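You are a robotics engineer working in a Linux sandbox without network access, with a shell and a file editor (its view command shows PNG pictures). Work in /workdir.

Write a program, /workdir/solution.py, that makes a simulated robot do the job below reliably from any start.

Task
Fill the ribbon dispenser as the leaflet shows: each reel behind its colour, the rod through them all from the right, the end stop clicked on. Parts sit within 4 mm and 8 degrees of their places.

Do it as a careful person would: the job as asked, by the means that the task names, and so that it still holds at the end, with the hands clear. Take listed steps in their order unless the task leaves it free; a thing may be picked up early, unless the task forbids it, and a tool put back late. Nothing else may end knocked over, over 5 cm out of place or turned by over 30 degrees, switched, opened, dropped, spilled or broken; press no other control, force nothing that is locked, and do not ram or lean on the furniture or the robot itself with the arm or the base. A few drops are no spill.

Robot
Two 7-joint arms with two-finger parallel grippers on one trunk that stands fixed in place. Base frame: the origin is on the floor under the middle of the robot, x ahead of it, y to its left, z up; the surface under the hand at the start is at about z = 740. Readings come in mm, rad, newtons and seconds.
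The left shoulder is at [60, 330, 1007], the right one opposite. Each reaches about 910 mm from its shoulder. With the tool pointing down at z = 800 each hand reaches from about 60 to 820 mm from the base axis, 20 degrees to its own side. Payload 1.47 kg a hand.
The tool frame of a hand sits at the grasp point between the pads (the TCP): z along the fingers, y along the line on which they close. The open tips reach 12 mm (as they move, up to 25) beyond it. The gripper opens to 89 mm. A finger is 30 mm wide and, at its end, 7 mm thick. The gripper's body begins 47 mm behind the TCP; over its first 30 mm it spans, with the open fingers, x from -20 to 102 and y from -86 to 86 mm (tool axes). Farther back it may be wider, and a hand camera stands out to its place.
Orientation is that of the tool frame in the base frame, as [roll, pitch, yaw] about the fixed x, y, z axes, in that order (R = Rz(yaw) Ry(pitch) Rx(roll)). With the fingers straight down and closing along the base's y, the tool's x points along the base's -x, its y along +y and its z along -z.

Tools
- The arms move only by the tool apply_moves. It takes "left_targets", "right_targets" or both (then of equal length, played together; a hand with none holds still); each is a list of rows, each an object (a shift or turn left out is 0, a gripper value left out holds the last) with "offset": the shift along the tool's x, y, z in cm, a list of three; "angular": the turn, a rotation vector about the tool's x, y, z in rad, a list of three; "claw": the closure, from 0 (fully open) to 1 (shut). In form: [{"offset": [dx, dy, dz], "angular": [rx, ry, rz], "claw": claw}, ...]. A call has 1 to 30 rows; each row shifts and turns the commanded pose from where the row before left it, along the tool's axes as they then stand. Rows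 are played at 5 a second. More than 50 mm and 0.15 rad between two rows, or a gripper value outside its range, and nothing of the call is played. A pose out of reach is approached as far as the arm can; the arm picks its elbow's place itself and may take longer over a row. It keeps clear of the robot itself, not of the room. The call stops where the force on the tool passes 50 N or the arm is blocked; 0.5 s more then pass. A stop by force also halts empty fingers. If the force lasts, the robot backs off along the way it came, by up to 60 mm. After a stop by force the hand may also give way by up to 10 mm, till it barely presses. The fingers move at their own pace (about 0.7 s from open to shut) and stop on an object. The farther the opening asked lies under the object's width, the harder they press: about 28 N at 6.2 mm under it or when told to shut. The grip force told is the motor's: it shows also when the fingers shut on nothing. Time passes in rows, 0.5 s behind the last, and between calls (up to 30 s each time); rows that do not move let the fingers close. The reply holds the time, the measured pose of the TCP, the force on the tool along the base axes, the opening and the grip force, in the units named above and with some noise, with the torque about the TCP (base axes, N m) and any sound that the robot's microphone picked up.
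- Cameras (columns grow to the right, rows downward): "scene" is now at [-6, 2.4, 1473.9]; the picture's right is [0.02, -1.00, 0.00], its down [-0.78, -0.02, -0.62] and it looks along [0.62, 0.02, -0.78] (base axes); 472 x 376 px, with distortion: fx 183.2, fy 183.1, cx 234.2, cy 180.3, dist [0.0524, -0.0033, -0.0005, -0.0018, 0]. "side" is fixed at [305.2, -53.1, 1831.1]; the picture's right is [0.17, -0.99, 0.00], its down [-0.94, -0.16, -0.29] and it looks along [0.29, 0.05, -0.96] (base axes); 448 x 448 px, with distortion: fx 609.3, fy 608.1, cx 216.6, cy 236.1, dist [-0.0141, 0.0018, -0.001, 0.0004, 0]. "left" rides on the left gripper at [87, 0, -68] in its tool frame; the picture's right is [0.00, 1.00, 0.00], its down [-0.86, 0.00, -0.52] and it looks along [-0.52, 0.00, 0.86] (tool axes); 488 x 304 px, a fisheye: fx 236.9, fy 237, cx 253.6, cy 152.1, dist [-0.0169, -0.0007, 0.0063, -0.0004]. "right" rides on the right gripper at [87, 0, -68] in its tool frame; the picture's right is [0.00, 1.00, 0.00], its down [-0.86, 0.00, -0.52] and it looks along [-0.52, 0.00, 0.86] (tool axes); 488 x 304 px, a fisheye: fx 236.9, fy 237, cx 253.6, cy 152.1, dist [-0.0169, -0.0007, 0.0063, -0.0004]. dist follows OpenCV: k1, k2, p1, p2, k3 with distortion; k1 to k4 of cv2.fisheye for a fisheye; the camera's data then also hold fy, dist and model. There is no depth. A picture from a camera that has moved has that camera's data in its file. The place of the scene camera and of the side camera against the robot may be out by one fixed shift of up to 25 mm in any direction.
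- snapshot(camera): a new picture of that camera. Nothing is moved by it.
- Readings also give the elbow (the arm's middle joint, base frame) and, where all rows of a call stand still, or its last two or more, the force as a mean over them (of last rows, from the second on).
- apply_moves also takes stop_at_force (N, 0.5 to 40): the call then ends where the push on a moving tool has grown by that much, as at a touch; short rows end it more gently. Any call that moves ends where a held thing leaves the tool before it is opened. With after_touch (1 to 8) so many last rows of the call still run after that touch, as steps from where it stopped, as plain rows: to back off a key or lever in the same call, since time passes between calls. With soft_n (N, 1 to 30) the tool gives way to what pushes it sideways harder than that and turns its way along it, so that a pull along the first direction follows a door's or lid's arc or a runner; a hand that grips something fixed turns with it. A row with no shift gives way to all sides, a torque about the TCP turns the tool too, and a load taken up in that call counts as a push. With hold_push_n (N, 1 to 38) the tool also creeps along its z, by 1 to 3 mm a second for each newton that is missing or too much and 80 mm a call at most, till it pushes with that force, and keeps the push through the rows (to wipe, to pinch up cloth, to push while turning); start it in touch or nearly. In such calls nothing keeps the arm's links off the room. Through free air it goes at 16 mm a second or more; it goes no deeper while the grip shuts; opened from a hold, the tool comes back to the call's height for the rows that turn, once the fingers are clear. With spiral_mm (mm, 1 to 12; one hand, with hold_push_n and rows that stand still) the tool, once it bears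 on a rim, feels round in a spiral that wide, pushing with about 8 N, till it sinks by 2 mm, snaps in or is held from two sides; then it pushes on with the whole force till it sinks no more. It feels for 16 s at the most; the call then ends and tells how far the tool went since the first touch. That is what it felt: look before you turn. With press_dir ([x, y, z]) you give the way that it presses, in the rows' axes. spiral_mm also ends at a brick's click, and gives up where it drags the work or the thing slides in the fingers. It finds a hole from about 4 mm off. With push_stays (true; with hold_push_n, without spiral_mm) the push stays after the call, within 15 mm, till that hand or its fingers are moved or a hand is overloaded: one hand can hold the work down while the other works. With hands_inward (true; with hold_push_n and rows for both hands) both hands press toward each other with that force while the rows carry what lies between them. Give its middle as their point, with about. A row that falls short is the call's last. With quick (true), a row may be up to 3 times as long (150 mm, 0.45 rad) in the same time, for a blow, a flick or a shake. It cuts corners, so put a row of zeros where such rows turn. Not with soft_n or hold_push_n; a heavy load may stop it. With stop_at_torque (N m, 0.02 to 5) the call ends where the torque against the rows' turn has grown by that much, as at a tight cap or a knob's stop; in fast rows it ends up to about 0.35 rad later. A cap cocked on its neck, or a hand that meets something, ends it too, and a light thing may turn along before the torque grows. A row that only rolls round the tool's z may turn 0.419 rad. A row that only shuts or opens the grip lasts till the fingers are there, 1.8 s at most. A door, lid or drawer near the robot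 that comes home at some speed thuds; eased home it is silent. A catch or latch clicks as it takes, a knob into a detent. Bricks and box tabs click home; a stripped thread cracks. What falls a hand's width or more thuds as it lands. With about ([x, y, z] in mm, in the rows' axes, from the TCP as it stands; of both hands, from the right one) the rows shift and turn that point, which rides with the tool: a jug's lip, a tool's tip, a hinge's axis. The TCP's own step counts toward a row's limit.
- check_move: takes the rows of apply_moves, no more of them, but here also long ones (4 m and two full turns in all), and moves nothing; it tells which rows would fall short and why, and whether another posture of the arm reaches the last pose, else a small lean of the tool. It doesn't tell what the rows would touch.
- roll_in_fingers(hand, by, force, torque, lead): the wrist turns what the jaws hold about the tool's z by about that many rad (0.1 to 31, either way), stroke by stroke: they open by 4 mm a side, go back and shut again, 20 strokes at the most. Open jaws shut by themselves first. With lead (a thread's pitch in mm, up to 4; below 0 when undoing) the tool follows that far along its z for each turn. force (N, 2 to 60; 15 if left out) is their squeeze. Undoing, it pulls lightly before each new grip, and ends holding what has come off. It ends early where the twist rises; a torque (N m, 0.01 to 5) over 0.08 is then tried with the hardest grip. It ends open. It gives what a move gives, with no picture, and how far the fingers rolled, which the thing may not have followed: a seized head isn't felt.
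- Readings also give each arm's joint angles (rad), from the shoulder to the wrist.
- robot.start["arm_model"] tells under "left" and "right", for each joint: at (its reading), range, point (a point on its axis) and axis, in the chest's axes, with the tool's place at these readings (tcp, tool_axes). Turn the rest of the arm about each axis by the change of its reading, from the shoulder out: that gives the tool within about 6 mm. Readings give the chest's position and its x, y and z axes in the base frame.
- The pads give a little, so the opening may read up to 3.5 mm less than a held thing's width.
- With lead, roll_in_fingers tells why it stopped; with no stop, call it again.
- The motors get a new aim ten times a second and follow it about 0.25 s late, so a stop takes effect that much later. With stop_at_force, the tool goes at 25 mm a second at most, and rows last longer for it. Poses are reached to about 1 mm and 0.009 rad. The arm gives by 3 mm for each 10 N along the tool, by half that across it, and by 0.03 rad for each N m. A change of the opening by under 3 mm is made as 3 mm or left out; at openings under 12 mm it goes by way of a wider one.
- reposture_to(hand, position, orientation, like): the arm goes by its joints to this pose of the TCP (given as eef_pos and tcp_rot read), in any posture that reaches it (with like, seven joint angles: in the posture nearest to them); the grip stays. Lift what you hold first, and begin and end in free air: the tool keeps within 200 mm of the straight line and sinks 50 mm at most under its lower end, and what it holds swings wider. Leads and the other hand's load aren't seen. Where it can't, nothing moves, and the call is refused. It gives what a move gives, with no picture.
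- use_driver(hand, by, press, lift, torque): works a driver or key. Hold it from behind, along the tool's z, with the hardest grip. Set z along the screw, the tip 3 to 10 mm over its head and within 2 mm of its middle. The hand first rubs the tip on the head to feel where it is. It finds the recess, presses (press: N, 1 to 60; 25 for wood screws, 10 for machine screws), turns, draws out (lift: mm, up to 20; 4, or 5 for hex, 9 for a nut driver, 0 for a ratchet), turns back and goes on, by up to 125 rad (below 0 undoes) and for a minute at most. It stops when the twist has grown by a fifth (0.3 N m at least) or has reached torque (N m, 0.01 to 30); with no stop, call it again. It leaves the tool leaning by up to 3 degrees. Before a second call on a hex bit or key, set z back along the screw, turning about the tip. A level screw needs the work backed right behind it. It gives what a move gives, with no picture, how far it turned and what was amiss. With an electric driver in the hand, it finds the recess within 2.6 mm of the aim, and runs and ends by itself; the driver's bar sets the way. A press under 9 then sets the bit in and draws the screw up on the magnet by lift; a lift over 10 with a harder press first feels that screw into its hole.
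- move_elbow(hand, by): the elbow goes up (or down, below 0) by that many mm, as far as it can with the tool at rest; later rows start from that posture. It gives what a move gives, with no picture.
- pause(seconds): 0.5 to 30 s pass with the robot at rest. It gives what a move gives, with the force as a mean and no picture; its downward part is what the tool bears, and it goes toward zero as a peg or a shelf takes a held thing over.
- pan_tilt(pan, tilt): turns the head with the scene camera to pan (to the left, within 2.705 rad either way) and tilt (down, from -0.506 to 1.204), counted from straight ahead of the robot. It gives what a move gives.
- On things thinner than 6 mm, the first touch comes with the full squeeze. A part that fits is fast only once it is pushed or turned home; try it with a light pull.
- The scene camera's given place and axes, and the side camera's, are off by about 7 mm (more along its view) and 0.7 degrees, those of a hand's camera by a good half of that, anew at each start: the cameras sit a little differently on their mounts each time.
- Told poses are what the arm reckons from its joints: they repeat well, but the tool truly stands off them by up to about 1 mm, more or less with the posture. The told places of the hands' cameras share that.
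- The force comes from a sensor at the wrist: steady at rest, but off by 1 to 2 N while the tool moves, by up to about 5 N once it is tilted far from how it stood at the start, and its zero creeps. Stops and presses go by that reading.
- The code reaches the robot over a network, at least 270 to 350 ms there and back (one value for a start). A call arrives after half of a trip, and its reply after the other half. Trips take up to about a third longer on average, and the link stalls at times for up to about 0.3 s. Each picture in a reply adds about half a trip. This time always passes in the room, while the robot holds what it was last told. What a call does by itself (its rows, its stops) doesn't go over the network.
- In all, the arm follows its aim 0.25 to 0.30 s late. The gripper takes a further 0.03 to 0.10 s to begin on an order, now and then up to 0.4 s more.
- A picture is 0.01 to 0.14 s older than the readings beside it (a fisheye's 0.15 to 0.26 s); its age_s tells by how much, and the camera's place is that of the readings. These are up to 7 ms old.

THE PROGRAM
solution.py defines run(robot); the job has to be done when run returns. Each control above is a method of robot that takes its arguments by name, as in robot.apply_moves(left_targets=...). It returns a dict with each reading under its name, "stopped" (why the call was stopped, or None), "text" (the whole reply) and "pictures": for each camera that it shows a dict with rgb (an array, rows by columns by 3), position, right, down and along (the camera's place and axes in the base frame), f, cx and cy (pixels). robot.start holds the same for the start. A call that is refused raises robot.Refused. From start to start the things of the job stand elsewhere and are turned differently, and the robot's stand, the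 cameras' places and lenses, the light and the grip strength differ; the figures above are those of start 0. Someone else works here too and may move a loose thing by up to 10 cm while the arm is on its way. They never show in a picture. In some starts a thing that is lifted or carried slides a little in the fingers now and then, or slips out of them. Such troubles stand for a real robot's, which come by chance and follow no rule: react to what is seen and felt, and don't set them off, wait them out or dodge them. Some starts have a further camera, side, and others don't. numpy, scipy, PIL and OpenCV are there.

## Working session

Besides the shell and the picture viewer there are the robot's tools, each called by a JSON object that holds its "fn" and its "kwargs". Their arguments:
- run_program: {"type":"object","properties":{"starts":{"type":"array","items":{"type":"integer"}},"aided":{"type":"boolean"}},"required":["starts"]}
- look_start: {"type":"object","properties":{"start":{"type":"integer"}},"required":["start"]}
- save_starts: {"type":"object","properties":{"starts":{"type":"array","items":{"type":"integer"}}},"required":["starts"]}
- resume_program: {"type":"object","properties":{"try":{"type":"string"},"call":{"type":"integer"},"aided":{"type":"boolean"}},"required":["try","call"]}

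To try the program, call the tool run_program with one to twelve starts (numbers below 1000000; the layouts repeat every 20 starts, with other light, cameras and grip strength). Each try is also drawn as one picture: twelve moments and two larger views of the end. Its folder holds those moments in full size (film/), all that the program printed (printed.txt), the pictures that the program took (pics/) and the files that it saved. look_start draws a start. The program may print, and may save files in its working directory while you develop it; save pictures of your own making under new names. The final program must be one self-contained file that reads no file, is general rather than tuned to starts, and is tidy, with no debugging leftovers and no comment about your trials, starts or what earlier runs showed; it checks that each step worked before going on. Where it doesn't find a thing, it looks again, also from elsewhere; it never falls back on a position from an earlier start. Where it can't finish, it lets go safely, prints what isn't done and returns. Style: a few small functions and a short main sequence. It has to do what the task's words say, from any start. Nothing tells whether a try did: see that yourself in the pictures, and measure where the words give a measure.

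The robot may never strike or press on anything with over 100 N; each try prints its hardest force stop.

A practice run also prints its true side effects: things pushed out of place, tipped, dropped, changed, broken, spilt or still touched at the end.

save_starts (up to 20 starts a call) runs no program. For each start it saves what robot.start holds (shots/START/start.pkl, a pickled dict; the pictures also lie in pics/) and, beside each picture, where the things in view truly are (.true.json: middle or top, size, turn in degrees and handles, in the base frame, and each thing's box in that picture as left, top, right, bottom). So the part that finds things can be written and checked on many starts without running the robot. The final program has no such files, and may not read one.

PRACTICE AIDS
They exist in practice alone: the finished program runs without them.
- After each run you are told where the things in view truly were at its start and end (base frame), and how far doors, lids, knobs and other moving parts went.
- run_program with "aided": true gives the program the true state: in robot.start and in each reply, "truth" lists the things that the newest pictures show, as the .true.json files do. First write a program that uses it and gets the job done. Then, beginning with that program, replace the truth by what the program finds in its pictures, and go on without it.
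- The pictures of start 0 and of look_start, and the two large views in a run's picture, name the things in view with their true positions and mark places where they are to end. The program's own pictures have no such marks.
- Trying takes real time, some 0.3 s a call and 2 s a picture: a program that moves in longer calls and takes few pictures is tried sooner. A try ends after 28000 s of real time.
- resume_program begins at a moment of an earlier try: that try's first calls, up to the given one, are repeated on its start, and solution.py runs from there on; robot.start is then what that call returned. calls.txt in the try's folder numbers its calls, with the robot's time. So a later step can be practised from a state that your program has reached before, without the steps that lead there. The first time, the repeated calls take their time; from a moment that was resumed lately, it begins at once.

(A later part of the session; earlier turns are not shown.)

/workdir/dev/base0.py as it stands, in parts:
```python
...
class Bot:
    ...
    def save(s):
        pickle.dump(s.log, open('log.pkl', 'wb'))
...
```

```bash
cd /workdir; cat dev/logwrap.py; cat dev/tr.sh; cat dev/build.sh
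```

```text
# ---- dev harness ----
import pickle as _pk, time as _tm, traceback as _tb
_LOG = []; _TXT = open('trace.txt', 'w')
def note(*a):
    print(*[np.round(x, 2).tolist() if isinstance(x, (np.ndarray, float)) else x for x in a], file=_TXT, flush=True)
def _P(T):
    return '(%.1f %.1f %.1f | %.2f %.2f %.2f)' % (*T[:3, 3], *Rotation.from_matrix(T[:3, :3]).as_euler('xyz', degrees=True))
class _Proxy:
    def __init__(s, r): s._r = r; s.start = r.start; s.Refused = r.Refused; s.last = r.start; s.n = 0; s.tag = ''; s.seen = {}
    def __getattr__(s, name):
        f = getattr(s._r, name)
        def call(**kw):
            s.n += 1
            rep = f(**kw)
            for t in rep.get('truth', []):
                if any(w in t['name'] for w in ('satin', 'dispenser', 'stop')):
                    o = s.seen.get(t['name']); c = np.array(t['centre'])
                    if o is None or norm(o - c) > 4: note('   ~', t['name'], t['centre'], t['yaw']); s.seen[t['name']] = c
            if name == 'snapshot':
                c = kw['camera']
                _LOG.append(dict(tag=s.tag, n=s.n, cam=c, pic=rep['pictures'][c], read={k: v for k, v in rep.items() if k != 'pictures'}, last={k: v for k, v in s.last.items() if k != 'pictures'}))
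                note('#%d snap %s -> pic %d %s' % (s.n, c, len(_LOG) - 1, s.tag))
            elif name != 'check_move':
                s.last = rep
                hs = [h for h in ('left', 'right') if kw.get(h + '_targets') or kw.get('hand') == h]
                opts = {k: v for k, v in kw.items() if 'targets' not in k and k not in ('like', 'position', 'orientation', 'hand')}
                lines = [l for l in rep['text'].split('\n') if not any(l.startswith(p) for p in ('left_', 'right_', 'clock', 'chest', 'head', 'truth', 'left joints', 'right joints'))]
                note('#%d t=%.1f %s' % (s.n, rep['clock'], name[:5]), *['%s[%d] p=%s F=%s w=%s g=%s' % (h[0], len(kw.get(h + '_targets', [])), rep[h + '_eef_pos'], rep[h + '_force'], rep[h + '_width'], rep[h + '_grasp_force']) for h in hs], opts or '', ' '.join(lines)[:260])
            return rep
        return call
def _wrap():
    import inspect
    g = globals(); depth = [0]
    def w(f, name, quiet=False):
        def h(*a, **k):
            names = [x.name for x in a if isinstance(x, (Thing, Hand))]
            if not quiet: note('>>', name, *names)
            if not quiet and isinstance(a[0], Job): a[0].robot.tag = name + ' ' + ' '.join(names)
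            depth[0] += quiet
            try: r = f(*a, **k)
            except Failed as e:
                if not getattr(e, 'told', 0): note('!! FAILED in', name, e); e.told = 1
                raise
            finally: depth[0] -= quiet
            if quiet and depth[0] == 0:
                if isinstance(r, Fix): note('   ', name, *names, _P(r.pose), '%.2f/%d' % r[1:])
                elif isinstance(r, tuple): note('   ', name, _P(r[0]), r[1], _P(a[0][0].hand.mount))
                else: note('   ', name, *names, None if r is None else _P(r))
            return r
        return h
    for n in ('fit', 'best_fix', 'calibrate'): g[n] = w(g[n], n, True)
    for n, f in list(vars(Job).items()):
        if inspect.isfunction(f) and n not in ('__init__', 'spot', 'recheck', 'track_dispenser', 'check_grip', 'shows', 'attempt', 'clear_hands'): setattr(Job, n, w(f, n))
_wrap()
_run = run
def run(robot):
    try:
        _run(_Proxy(robot))
    except Failed as e:
        print('FAILED', e)
    except Exception:
        note(_tb.format_exc()); print('EXCEPTION', _tb.format_exc()[-300:])
    finally:
        _pk.dump(_LOG, open('log.pkl', 'wb')); _TXT.close()
#!/bin/bash
# tr.sh RUN 'from' 'to'
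sed -n "/$2/,/$3/p" /workdir/runs/$1/trace.txt | grep -v " snap \|fit .*/[0-9]$" | sed -e "s/{'stop_at_force': /{/; s/(.* hand): the force on the tool c.*//; s/ g=[0-9.]*//; s/ apply//; s/ t=[0-9.]*//; s/satin reel //; s/\.0,/,/g; s/\.0\]/]/g" | awk '{k=substr($0,1,11)} k=="    fit rod"&&k==p{next} {p=k;print}' | cut -c1-130
#!/bin/bash
cd /workdir; cat dev/p_geo.py dev/p_see.py dev/p_hand.py dev/p_task.py > solution.py
[ "$1" = final ] || cat dev/logwrap.py >> solution.py
python3 -m pyflakes solution.py 2>/dev/null; python3 -c "import ast;ast.parse(open('solution.py').read())"
```

```bash
cd /workdir; for r in 012 013 014 015 016; do for d in runs/${r}_start*; do c=$(grep -c ">> plan_carry" $d/trace.txt); f=$(grep -c "did not arrive" $d/trace.txt); echo -n "${d#runs/}:c$c/f$f "; done; echo; done; grep -l "did not arrive" runs/01*/trace.txt
```

```text
012_start10:c1/f0 012_start11:c3/f0 012_start4:c2/f0 012_start5:c2/f1 012_start6:c1/f0 012_start7:c1/f0 012_start8:c0/f0 012_start9:c1/f0 
013_start12:c2/f0 013_start13:c1/f0 013_start14:c1/f0 013_start15:c2/f0 013_start16:c1/f0 013_start17:c1/f0 013_start18:c1/f0 013_start39:c1/f0 013_start44:c1/f0 013_start45:c1/f0 013_start47:c1/f0 013_start51:c1/f0 
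014_start12:c1/f0 014_start13:c1/f0 014_start33:c1/f0 014_start40:c1/f0 014_start41:c1/f0 014_start42:c2/f1 014_start43:c1/f0 014_start46:c1/f0 014_start47:c1/f0 014_start48:c3/f1 014_start49:c1/f0 014_start50:c2/f0 
015_start12:c2/f1 015_start48:c0/f0 015_start52:c1/f0 015_start53:c1/f0 015_start54:c1/f0 015_start55:c1/f0 015_start56:c1/f0 015_start57:c1/f0 015_start58:c1/f0 015_start59:c1/f0 015_start64:c3/f1 015_start65:c1/f0 
016_start53:c1/f0 016_start58:c1/f0 016_start60:c1/f0 016_start61:c1/f0 016_start62:c1/f0 016_start63:c1/f0 016_start66:c1/f0 016_start67:c1/f0 016_start68:c1/f0 016_start69:c1/f0 016_start70:c1/f0 016_start71:c1/f0 
runs/012_start5/trace.txt
runs/014_start42/trace.txt
runs/014_start48/trace.txt
runs/015_start12/trace.txt
runs/015_start64/trace.txt
```

```bash
cd /workdir; for f in $(grep -l "did not arrive" runs/01*/trace.txt); do echo $f; grep -B14 "did not arrive" $f | cut -c1-260 | grep -v "snap\|fit " | head -14; done
```

```text
runs/012_start5/trace.txt
#25 t=57.5 apply l[1] p=[607.2, 83.8, 782.8] F=[0.7, 2.6, 1.0] w=52.0 g=27.9  
   ~ ribbon dispenser [498.0, 23.0, 780.0] -70.0
   ~ purple satin reel [578.0, -102.0, 775.0] -173.0
   ~ green satin reel [584.0, -157.0, 775.0] 6.0
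   ~ blue satin reel [591.0, -212.0, 775.0] 7.0
#26 t=64.1 apply l[26] p=[504.7, 25.9, 798.5] F=[-2.4, -0.4, 9.3] w=49.2 g=27.6  
#27 t=65.8 apply l[4] p=[504.9, 25.9, 798.4] F=[-8.9, 5.8, 25.1] w=49.2 g=27.8  
#28 t=68.6 apply l[1] p=[504.7, 26.0, 798.4] F=[0.5, 0.1, -0.3] w=88.8 g=0.0  
#29 t=70.9 apply l[7] p=[504.1, 27.9, 892.8] F=[0.1, -0.5, -0.3] w=88.8 g=0.0  
    best_fix dispenser (495.9 28.1 735.0 | 0.00 0.00 -70.69)
#31 t=78.4 apply l[29] p=[500.6, 340.3, 988.9] F=[0.2, 0.0, -0.3] w=88.8 g=0.0  
!! FAILED in park the dispenser did not arrive
runs/014_start42/trace.txt
#22 t=47.1 apply r[3] p=[639.7, -86.0, 819.3] F=[-0.1, -0.3, -0.1] w=88.8 g=0.0  
#23 t=48.6 apply r[3] p=[638.8, -85.8, 818.1] F=[-0.2, -0.2, -0.1] w=88.8 g=0.1  
#24 t=51.4 apply r[7] p=[638.3, -86.0, 782.5] F=[0.1, -0.2, -0.3] w=88.8 g=0.0 {'stop_at_force': 5} 
#26 t=54.0 apply r[1] p=[638.0, -85.0, 782.8] F=[0.1, 2.1, 0.6] w=52.0 g=22.7  
   ~ ribbon dispenser [577.0, -59.0, 780.0] 175.0
#27 t=57.3 apply r[30] p=[541.1, -53.6, 812.6] F=[0.1, -0.2, -0.2] w=0.0 g=18.5  stopped in row 10 (right hand): the held thing left the tool; the commanded pose is now the measured one
#28 t=59.2 apply r[1] p=[541.2, -54.0, 812.0] F=[-0.3, 0.1, -0.1] w=88.8 g=0.0  
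#29 t=61.6 apply r[7] p=[541.1, -54.4, 922.2] F=[0.0, -0.3, -0.3] w=88.8 g=0.0  
    best_fix dispenser (574.5 -59.6 736.1 | 0.00 0.00 175.30)
#31 t=66.6 apply r[16] p=[500.8, -341.3, 989.7] F=[0.0, -0.1, -0.5] w=88.8 g=0.1  
!! FAILED in park the dispenser did not arrive
runs/014_start48/trace.txt
#23 t=48.9 apply l[3] p=[529.6, 71.3, 818.4] F=[0.1, -0.2, -0.4] w=88.8 g=0.0  
#24 t=51.7 apply l[7] p=[529.7, 71.4, 783.1] F=[0.3, -0.1, -0.1] w=88.8 g=0.0 {'stop_at_force': 5} 
#26 t=54.4 apply l[1] p=[529.6, 71.6, 783.1] F=[-3.5, 2.0, 1.5] w=52.0 g=27.6  
#27 t=56.5 apply l[13] p=[530.3, 50.0, 811.3] F=[-0.5, 0.4, 1.6] w=0.0 g=21.5  stopped in row 6 (left hand): the held thing left the tool; the commanded pose is now the measured one
#28 t=58.2 apply l[1] p=[529.8, 49.8, 810.6] F=[0.2, -0.5, -0.1] w=88.8 g=0.1  
#29 t=60.5 apply l[7] p=[529.7, 50.0, 921.1] F=[0.3, -0.4, -0.6] w=88.8 g=0.1  
#31 t=68.0 apply l[30] p=[499.0, 340.3, 989.1] F=[0.0, -0.5, -0.3] w=88.8 g=0.0  
#32 t=69.1 apply l[1] p=[499.0, 340.1, 989.0] F=[0.0, -0.4, -0.1] w=88.8 g=0.1  
!! FAILED in park the dispenser did not arrive
runs/015_start12/trace.txt
#21 t=40.7 apply l[3] p=[575.4, 64.7, 819.0] F=[0.1, -0.1, 0.0] w=88.7 g=0.1  
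#22 t=43.4 apply l[7] p=[575.4, 65.0, 783.1] F=[-0.1, 0.1, 0.3] w=88.7 g=0.1 {'stop_at_force': 5} 
#24 t=46.0 apply l[1] p=[575.4, 64.3, 783.3] F=[-0.1, -3.1, 2.4] w=52.1 g=27.9  
   ~ ribbon dispenser [499.0, 15.0, 780.0] -19.0
#25 t=50.9 apply l[30] p=[513.2, 18.5, 811.8] F=[0.0, 0.0, 0.1] w=1.5 g=1.5  stopped in row 20 (left hand): the held thing left the tool; the commanded pose is now the measured one
#26 t=52.5 apply l[1] p=[512.5, 19.2, 810.8] F=[-0.1, 0.3, 0.1] w=88.7 g=0.1  
#27 t=55.0 apply l[7] p=[512.1, 19.1, 921.5] F=[-0.1, 0.0, -0.1] w=88.7 g=0.2  
    best_fix dispenser (507.6 12.6 737.9 | 0.00 0.00 -19.42)
#29 t=60.6 apply l[20] p=[499.1, 341.1, 988.5] F=[0.2, -0.1, 0.0] w=88.7 g=0.1  
!! FAILED in carry the dispenser did not arrive
runs/015_start64/trace.txt
#81 t=167.8 apply l[3] p=[655.8, 38.0, 818.4] F=[-0.1, 0.1, -0.1] w=88.8 g=0.1  
#83 t=169.7 apply l[3] p=[655.8, 36.9, 818.2] F=[-0.3, -0.1, -0.2] w=88.8 g=0.1  
#84 t=172.4 apply l[7] p=[655.8, 37.3, 782.1] F=[0.0, 0.4, -0.2] w=88.8 g=0.0 {'stop_at_force': 5} 
#86 t=174.9 apply l[1] p=[656.2, 37.6, 782.4] F=[2.2, -1.5, -0.1] w=51.9 g=26.1  
#87 t=177.1 apply l[11] p=[618.0, 22.4, 810.8] F=[-0.5, -0.2, -1.0] w=0.0 g=14.4  stopped in row 6 (left hand): the held thing left the tool; the commanded pose is now the measured one
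#88 t=178.7 apply l[1] p=[618.6, 22.5, 810.7] F=[-0.4, 0.1, -0.1] w=88.8 g=0.1  
#89 t=180.9 apply l[7] p=[618.2, 22.7, 921.0] F=[-0.3, -0.3, 0.0] w=88.8 g=0.1  
#91 t=187.9 apply l[28] p=[500.7, 340.1, 989.7] F=[-0.7, -0.7, 0.0] w=88.8 g=0.1  
!! FAILED in carry the dispenser did not arrive
```

```bash
cd /workdir; dev/tr.sh 016_start58 '>> thread' 'XXXX' | head -120
```

```text
>> thread
#192 l[11] p=[500.2, 340.2, 989.6] F=[0.7, -0.5, 0.5] w=88.9  
>> find rod
    best_fix rod (455.9 -223.5 768.0 | 0.00 0.00 86.65)
>> reach_for right rod
#193 r[6] p=[455.2, -229.6, 895.2] F=[-1.1, -0.2, 0.1] w=43.9  
    fit rod (456.0 -223.4 768.0 | 0.00 0.00 86.56) 0.72/98
#195 r[4] p=[455.1, -229, 820.9] F=[-1, 0.1, 0.1] w=43.9  
    fit rod (456.3 -223.4 768.0 | 0.00 0.00 86.66) 0.74/93
#197 r[3] p=[456.2, -228.9, 820.7] F=[-1.2, 0.1, -0.1] w=43.9  
#198 r[7] p=[455.4, -228.6, 785] F=[-1, -0.1, 0.4] w=43.9 {5} 
    fit rod (456.4 -222.6 768.0 | 0.00 0.00 86.84) 0.78/77
>> pick_up right rod
#200 r[1] p=[455.4, -228.6, 785.1] F=[-1, 0.2, 0.4] w=21.6  
   ~ dispenser rod [461, -130, 878] -3.0
#201 r[7] p=[455.4, -228.7, 895.1] F=[-1.1, 0.1, -1.6] w=21.6  
   ~ dispenser rod [585, -219, 835] -1.0
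#202 r[13] p=[583.3, -318, 852.4] F=[-1, -0.1, -1.6] w=21.6  
   ~ dispenser rod [585, -219, 800] -1.0
#203 r[7] p=[583.8, -318, 816.6] F=[-1, 0.3, -1.4] w=21.6 {3} 
>> sight_rod
#204 l[14] p=[577.8, -104.3, 923.9] F=[0.9, -0.9, 0.6] w=88.9  
#206 l[8] p=[500.5, -102.2, 898.4] F=[0.6, -1, 0.6] w=88.9  
    fit dispenser (580.0 -8.1 739.6 | 0.00 0.00 -90.68) 1.00/58
    fit dispenser (580.0 -8.1 739.7 | 0.00 0.00 -90.69) 1.00/58
    fit dispenser (581.9 -6.5 740.0 | 0.00 0.00 -90.33) 1.00/58
    fit rod (582.2 -312.1 800.4 | 0.11 0.04 89.04) 0.78/211
>> steer_rod
   ~ dispenser rod [586, -212, 799] 1.0
#208 r[3] p=[585.8, -311.7, 816.9] F=[-1.1, 0, -1.6] w=21.6  
#209 r[3] p=[586.7, -310.5, 817.3] F=[-1.1, 0.2, -1.5] w=21.6  
>> back_up left
#210 l[11] p=[590.3, 125.3, 849.6] F=[0.9, -0.8, 0.9] w=25.6  
#211 l[6] p=[590.7, 124.3, 815.2] F=[0.7, -1, 0.5] w=25.6 {4} 
#212 l[24] p=[590.8, 95.1, 815.4] F=[0.9, 0.2, -0.1] w=25.6 {2.5} stopped in row 18 
>> push_rod
   ~ dispenser rod [587, -191, 800] 1.0
#213 r[13] p=[586.6, -290.2, 817.4] F=[-1.1, 0, -1.6] w=21.6 {5} 
>> push_rod
   ~ dispenser rod [588, -70, 800] 1.0
#214 r[30] p=[587.5, -169.7, 817.2] F=[-1, -0.1, -1.8] w=21.6 {9} 
   ~ dispenser rod [589, -43, 800] 1.0
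#215 r[9] p=[588.5, -142, 817.8] F=[-1.2, 0.1, -1.4] w=21.6 {9} 
>> pass_cheek
#216 r[3] p=[588.4, -142, 817.8] F=[-1.1, 0, -1.5] w=21.6  
>> push_rod
   ~ dispenser rod [589, -27, 800] 1.0
#217 r[11] p=[587.8, -125.9, 817.7] F=[-0.9, -0.1, -1.7] w=21.6 {9} 
>> push_rod
   ~ dispenser rod [589, -14, 800] 1.0
#218 r[10] p=[588.7, -113.1, 817.3] F=[-1.4, -2.4, -1] w=21.6 {6} 
#219 l[4] p=[590.4, 102.3, 815.3] F=[0.5, -0.7, 0.4] w=25.6  
#220 l[6] p=[589.9, 101.6, 900.2] F=[0.7, -0.6, 0.1] w=25.6  
#221 r[1] p=[589.2, -112.8, 817.6] F=[-0.9, -3.9, 0.1] w=39.6  
   ~ purple [583, -76, 798] 176.0
   ~ green [585, -24, 798] 173.0
   ~ blue [584, -50, 798] 177.0
   ~ dispenser rod [585, -32, 799] -3.0
#222 r[4] p=[588, -117.7, 817.3] F=[-1, 0, 0.2] w=40.0  
#223 r[6] p=[588.3, -117.6, 902.4] F=[-0.8, 0, 0.1] w=40.0  
>> park
>> cap
#224 r[9] p=[500, -337.9, 989.8] F=[-0.9, 0.1, -0.1] w=40.0  
#225 r[1] p=[500.2, -337.8, 989.7] F=[-0.8, 0.2, -0.2] w=88.6  
>> inspect left
#226 l[5] p=[581.6, 21.4, 929.5] F=[0.7, -0.3, 0.4] w=25.6  
    fit dispenser (577.1 -9.2 741.4 | 0.00 0.00 -92.82) 0.96/92
    fit dispenser (576.9 -9.8 740.0 | 0.00 0.00 -92.82) 0.99/95
>> slide_stop_on
>> find end stop
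    best_fix end stop (427.6 79.0 759.0 | 0.00 0.00 74.57)
>> reach_for left end stop
#228 l[8] p=[429, 86.2, 887.1] F=[0.9, -0.7, 0.4] w=43.6  
    fit end stop (430.1 86.8 759.0 | 0.00 0.00 -104.95) 0.98/55
#230 l[4] p=[431.4, 95, 813.1] F=[0.4, -0.8, 0.6] w=43.6  
#231 l[3] p=[432.2, 93.8, 813.2] F=[0.7, -0.8, 0.3] w=43.6  
    fit end stop (430.4 87.0 759.0 | 0.00 0.00 -104.87) 0.98/55
#233 l[3] p=[432.2, 93.8, 813.3] F=[0.7, -0.8, 0.3] w=43.6  
#234 l[3] p=[432.3, 94.7, 814.1] F=[0.6, -0.5, 0.5] w=43.6  
#235 l[7] p=[432.8, 95.6, 777.6] F=[0.3, -0.7, 0.5] w=43.6 {5} 
    fit end stop (430.5 86.8 759.0 | 0.00 0.00 -104.96) 0.93/52
>> pick_up left end stop
#238 l[1] p=[432.6, 94.9, 777.4] F=[1, -0.8, 0.6] w=21.6  
   ~ end stop [431, 87, 877] 173.0
#239 l[7] p=[433, 95.4, 895.2] F=[0.7, -0.7, 0.8] w=21.6  
>> inspect left
   ~ end stop [578, 12, 911] -176.0
#240 l[8] p=[578.5, 20.7, 929.7] F=[0.9, -0.2, 0.4] w=21.6  
    fit dispenser (577.4 -8.9 741.5 | 0.00 0.00 -92.79) 0.97/93
    fit dispenser (577.1 -9.6 740.0 | 0.00 0.00 -92.78) 0.99/95
>> back_up right
#242 r[10] p=[576.5, -163.2, 849.5] F=[-1, -0.2, 0] w=0.0  
#243 r[6] p=[576.9, -163.4, 815.6] F=[-0.8, -0.2, 0.1] w=0.0 {4} 
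   ~ dispenser rod [586, -14, 799] -3.0
#244 r[24] p=[578.4, -135.2, 815.5] F=[-0.8, -1.2, 0.1] w=0.0 {2.5} stopped in row 17 
#245 r[3] p=[578.4, -137.4, 815.4] F=[-0.9, -0.3, 0] w=0.0  
>> inspect left
#246 l[3] p=[578.8, 20.8, 929.5] F=[0.6, -0.7, 0.3] w=21.6  
    fit dispenser (577.3 -9.4 741.7 | 0.00 0.00 -92.78) 0.94/90
    fit dispenser (576.9 -10.1 740.0 | 0.00 0.00 -92.78) 0.98/94
>> line_up left end stop
   ~ end stop [590, 112, 824] -174.0
#248 l[8] p=[591, 121.2, 843.1] F=[0.4, -0.7, 0.3] w=21.6  
    fit end stop (590.5 111.9 824.9 | -0.40 0.00 -92.77) 0.96/50
    fit end stop (590.5 111.6 824.7 | -0.40 -0.07 -92.76) 0.96/50
   ~ end stop [590, 112, 799] -174.0
#250 l[4] p=[590.9, 121.4, 818] F=[0.8, -0.3, 0.5] w=21.6  
#251 l[3] p=[591.2, 121.1, 818.4] F=[0.8, -1, 0.4] w=21.6  
    fit end stop (591.0 111.8 799.9 | 0.17 -0.24 -92.79) 0.94/46
    fit end stop (591.0 111.7 799.8 | 0.17 -0.18 -92.88) 0.94/46
   ~ end stop [590, 90, 799] -172.0
#253 l[13] p=[590.1, 98.6, 817.6] F=[0.4, 0.4, 0.6] w=21.6 {3} stopped in row 11 
#254 l[1] p=[590.2, 98.5, 817.6] F=[0.8, -0.6, 0.5] w=36.0  
#255 l[6] p=[591.6, 126.4, 818] F=[0.5, -0.7, 0.6] w=36.0  
>> back_up left
#256 l[7] p=[592.9, 145.2, 850] F=[0.4, -1, 0.4] w=0.0  
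#257 l[6] p=[592.3, 145.1, 816.2] F=[0.2, -0.2, 0.4] w=0.0 {4} 
#258 l[24] p=[591.7, 116.3, 815] F=[0.8, 0, 0.4] w=0.0 {2.5} stopped in row 18 
>> squeeze
#259 l[4] p=[591.4, 116.3, 815.5] F=[0.6, 2.6, 0.3] w=0.0 r[4] p=[578.6, -137.7, 815.3] F=[-1.5, -2.9, 0.9] w=0.0 g=18.0  
```

```bash
cd /workdir; for d in runs/016_start* runs/015_start*; do echo "$d: $(awk '/>> pass_cheek/{on=1} on&&/>> cap/{exit} on' $d/trace.txt | grep -v snap | tail -12 | grep -A8 "{'stop_at_force': 6}" | grep "apply r\|~ disp\|~ ribbon" | sed -e "s/.*F=\(\[[^]]*\]\) w=\([0-9.]*\).*/\1w\2/" | tr -d ' ' | tr '\n' ' ')"; done
```

```text
runs/016_start53: [-1.0,-0.5,-0.7]w21.6 [0.2,0.0,-0.6]w40.0 [-0.1,0.2,-0.2]w40.0 [0.0,0.4,-0.6]w40.0 
runs/016_start58: [-1.4,-2.4,-1.0]w21.6 [-0.9,-3.9,0.1]w39.6 ~dispenserrod[585.0,-32.0,799.0]-3.0 [-1.0,0.0,0.2]w40.0 
runs/016_start60: [0.2,-1.4,-1.8]w21.6 [0.3,0.3,-0.3]w40.0 [0.3,0.3,-0.2]w40.0 [0.2,0.3,-0.3]w40.0 
runs/016_start61: [-1.0,-2.2,-1.2]w21.6 [1.9,-2.9,-0.2]w39.6 [0.5,0.0,-0.2]w40.0 [0.6,-0.2,-0.3]w40.0 
runs/016_start62: [1.0,-2.2,-1.7]w21.6 [0.3,-1.4,0.7]w40.0 [0.3,0.0,0.0]w40.0 [0.5,0.1,0.1]w40.0 
runs/016_start63: [0.3,-2.5,-2.4]w21.6 [1.1,-3.1,-0.2]w39.6 [0.2,0.0,-0.8]w40.0 [0.4,-0.2,-0.3]w40.0 
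runs/016_start66: [0.0,-0.5,0.5]w21.5 [-0.1,-0.1,0.2]w40.0 [-0.3,-0.3,0.0]w40.0 [-0.1,-0.3,0.1]w40.0 
runs/016_start67: [0.4,-2.3,-1.5]w21.6 [0.7,-2.3,1.3]w40.0 [0.2,0.1,0.0]w40.0 [-0.2,-0.1,-0.1]w40.0 
runs/016_start68: [-1.0,-3.0,-1.7]w21.4 [0.0,-3.6,0.2]w40.2 [-0.1,-0.1,0.1]w40.2 [-0.1,-0.4,-0.1]w40.2 
runs/016_start69: [-0.2,-4.5,3.3]w21.6 [-0.3,-0.2,-0.3]w40.0 [-0.2,0.2,-0.3]w40.0 [-0.1,0.2,-0.3]w40.0 
runs/016_start70: [-0.7,-2.3,0.1]w21.6 [0.9,-2.8,0.3]w40.0 [0.1,-0.1,-0.1]w40.0 [0.2,-0.3,-0.2]w40.0 
runs/016_start71: [0.5,-3.6,1.5]w21.4 [0.6,0.1,-0.2]w39.9 [0.6,-0.1,-0.1]w39.9 [0.4,0.4,-0.3]w39.9 
runs/015_start12: [-1.3,-2.6,3.4]w21.7 [-0.5,-0.2,0.1]w40.1 [-0.4,0.4,-0.1]w40.1 [0.1,0.4,0.0]w40.1 
runs/015_start48: [-1.6,-1.3,2.9]w21.6 [0.3,0.0,0.0]w40.0 [0.3,0.2,-0.2]w40.0 [0.3,0.1,-0.3]w40.0 
runs/015_start52: [-0.5,-2.6,1.5]w21.6 [-0.4,-0.3,0.0]w40.0 [-0.1,0.1,0.5]w40.0 [0.1,0.3,0.3]w40.0 
runs/015_start53: [-2.1,-2.9,0.4]w21.6 [0.2,0.3,-0.5]w40.0 [-0.3,1.0,-0.2]w40.0 [0.4,0.5,-0.6]w40.0 
runs/015_start54: [0.6,-2.9,-2.0]w21.8 [0.0,-2.5,0.3]w39.7 [0.8,-0.4,0.3]w40.0 [1.0,0.0,0.3]w40.0 
runs/015_start55: [-1.3,-5.3,-1.5]w21.6 [0.0,-0.6,0.2]w40.0 [0.0,-0.3,-0.1]w40.0 [0.0,-0.2,-0.1]w40.0 
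runs/015_start56: [-2.0,-3.5,0.7]w21.6 [-0.4,0.1,-0.3]w40.0 [-0.2,0.3,-0.2]w40.0 [-0.3,0.3,-0.3]w40.0 
runs/015_start57: [-1.0,-2.1,3.4]w21.6 [-0.1,-0.1,0.0]w40.0 [-0.4,0.2,0.0]w40.0 [-0.1,0.0,-0.1]w40.0 
runs/015_start58: 
runs/015_start59: [0.3,-3.6,0.9]w21.4 [-0.6,0.0,0.5]w38.9 [-0.4,0.6,0.6]w38.9 [-0.6,0.4,0.5]w38.9 
runs/015_start64: [-0.5,-5.1,-1.4]w21.6 [-0.1,-0.9,0.2]w40.0 [0.4,-0.7,0.1]w40.0 [0.2,-0.6,0.2]w40.0 
runs/015_start65: [-0.7,-2.5,-2.0]w21.6 [0.5,-3.0,1.0]w40.0 [-0.7,0.3,0.1]w40.0 [-0.2,0.1,0.0]w40.0 
```

```bash
cd /workdir; cat dev/edit.py; cp dev/p_task.py dev/old_task_016.py; cp dev/p_see.py dev/old_see_016.py; awk 'length>140{print FILENAME": "FNR": "length}' dev/p_*.py; cat dev/st.py
```

```text
def sub(fn, pairs):
    s=open(fn).read()
    for p in pairs:
        if len(p)==3:
            a,z,b=p; assert s.count(a)==1,(fn,a,s.count(a)); i=s.index(a); j=s.index(z,i); s=s[:i]+b+s[j:]
        else:
            a,b=p; assert s.count(a)==1,(fn,a,s.count(a)); s=s.replace(a,b)
    open(fn,'w').write(s)
dev/p_hand.py: 73: 141
dev/p_see.py: 70: 141
dev/p_task.py: 195: 150
dev/p_task.py: 247: 149
import sys,glob,re
for d in sorted(glob.glob(f'/workdir/runs/{sys.argv[1]}_*'),key=lambda d:int(d.split('start')[1])):
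    try: t=open(d+'/trace.txt').read()
    except: continue
    L=t.split('\n'); out=[]
    for i,l in enumerate(L):
        if l.startswith('!!') or 'Traceback' in l: out.append(f'   L{i} '+l[:110])
        m=re.search(r'heard: .*|(stopped|ended).*',l)
        if m and not ('changed by as much' in l and 'other arm' not in l) and 'snap' not in l: out.append(f'   L{i} '+l.split(' p=')[0]+' '+m.group(0)[:150])
        if 'out of reach' in l: out.append(f'   L{i} '+l.split(' p=')[0]+' out of reach')
    sn=[re.search(r'F=(\[.*?\])',l).group(1) for l in L if 'heard: snap' in l]
    print(d.split('/')[-1],'sights',t.count('>> sight_rod'),'steers',t.count('>> steer_rod'),'lineups',t.count('>> line_up'),'squeezes',t.count('>> squeeze'),'snap',sn)
    for o in out: print(o)
```

View /workdir/runs/016_start58/film.png

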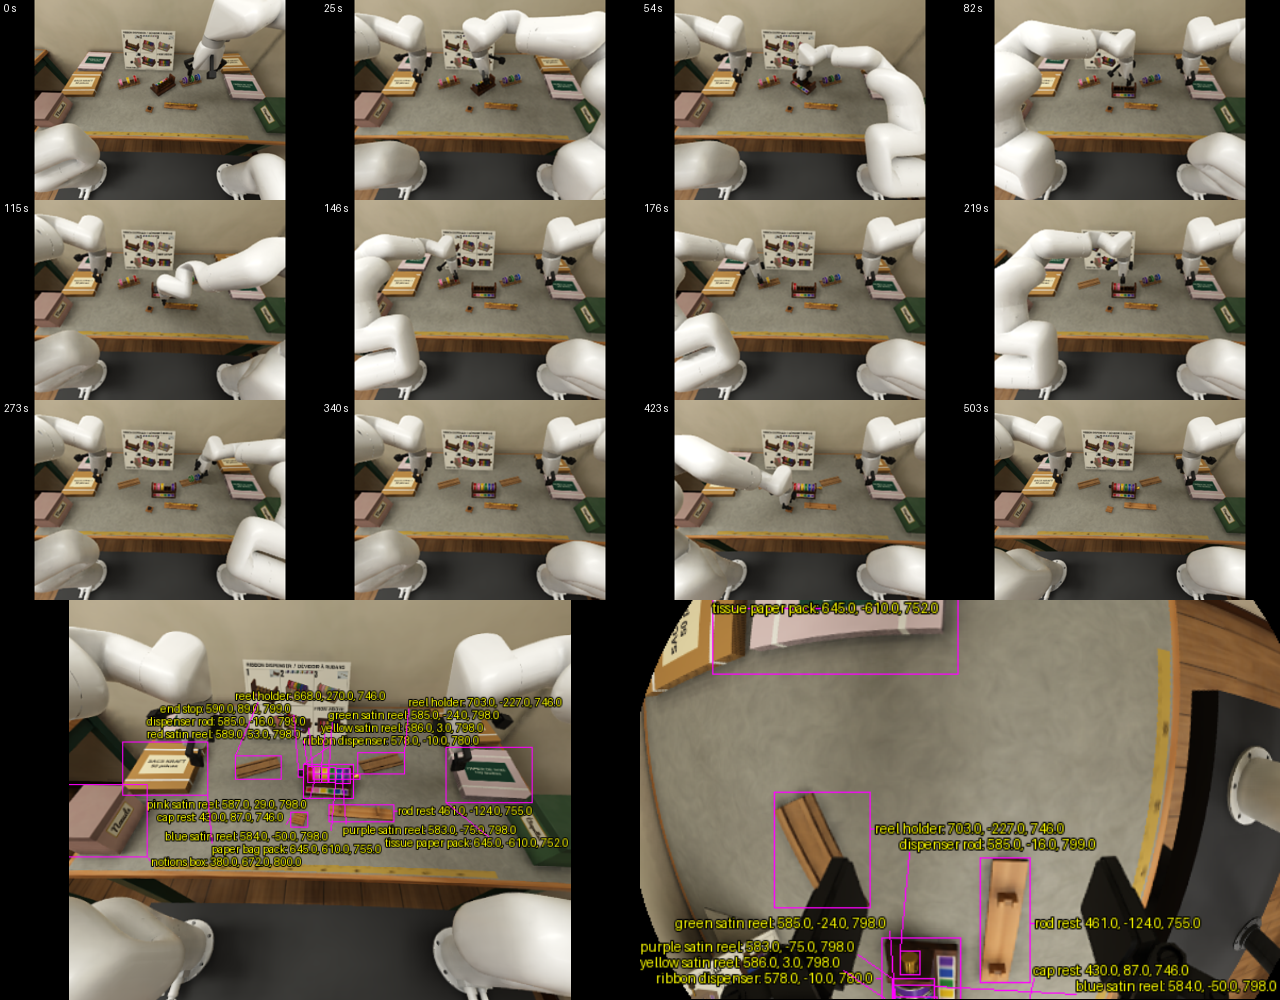

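```bash
cd /workdir; ls v | head -50; ls runs/016_start58/film runs/016_start58/pics | head -30
```

```text
a.png
b.png
side0.png
side1.png
runs/016_start58/film:
00_0s.png
01_25s.png
02_54s.png
03_82s.png
04_115s.png
05_146s.png
06_176s.png
07_219s.png
08_273s.png
09_340s.png
10_423s.png
11_503s.png

runs/016_start58/pics:
000_left.json
000_left.png
000_right.json
000_right.png
000_scene.json
000_scene.png
000_side.json
000_side.png
005_left.json
005_left.png
007_left.json
007_left.png
010_left.json
010_left.png
013_right.json
```

```bash
cd /workdir; python3 -c "
from PIL import Image
im=Image.open('runs/016_start58/film/11_503s.png'); print(im.size)
w,h=im.size
c=im.crop((int(w*0.30),int(h*0.12),int(w*0.66),int(h*0.56))).resize((1020,1000),Image.LANCZOS); c.save('v/a.png')
"
```

```text
(640, 400)
```

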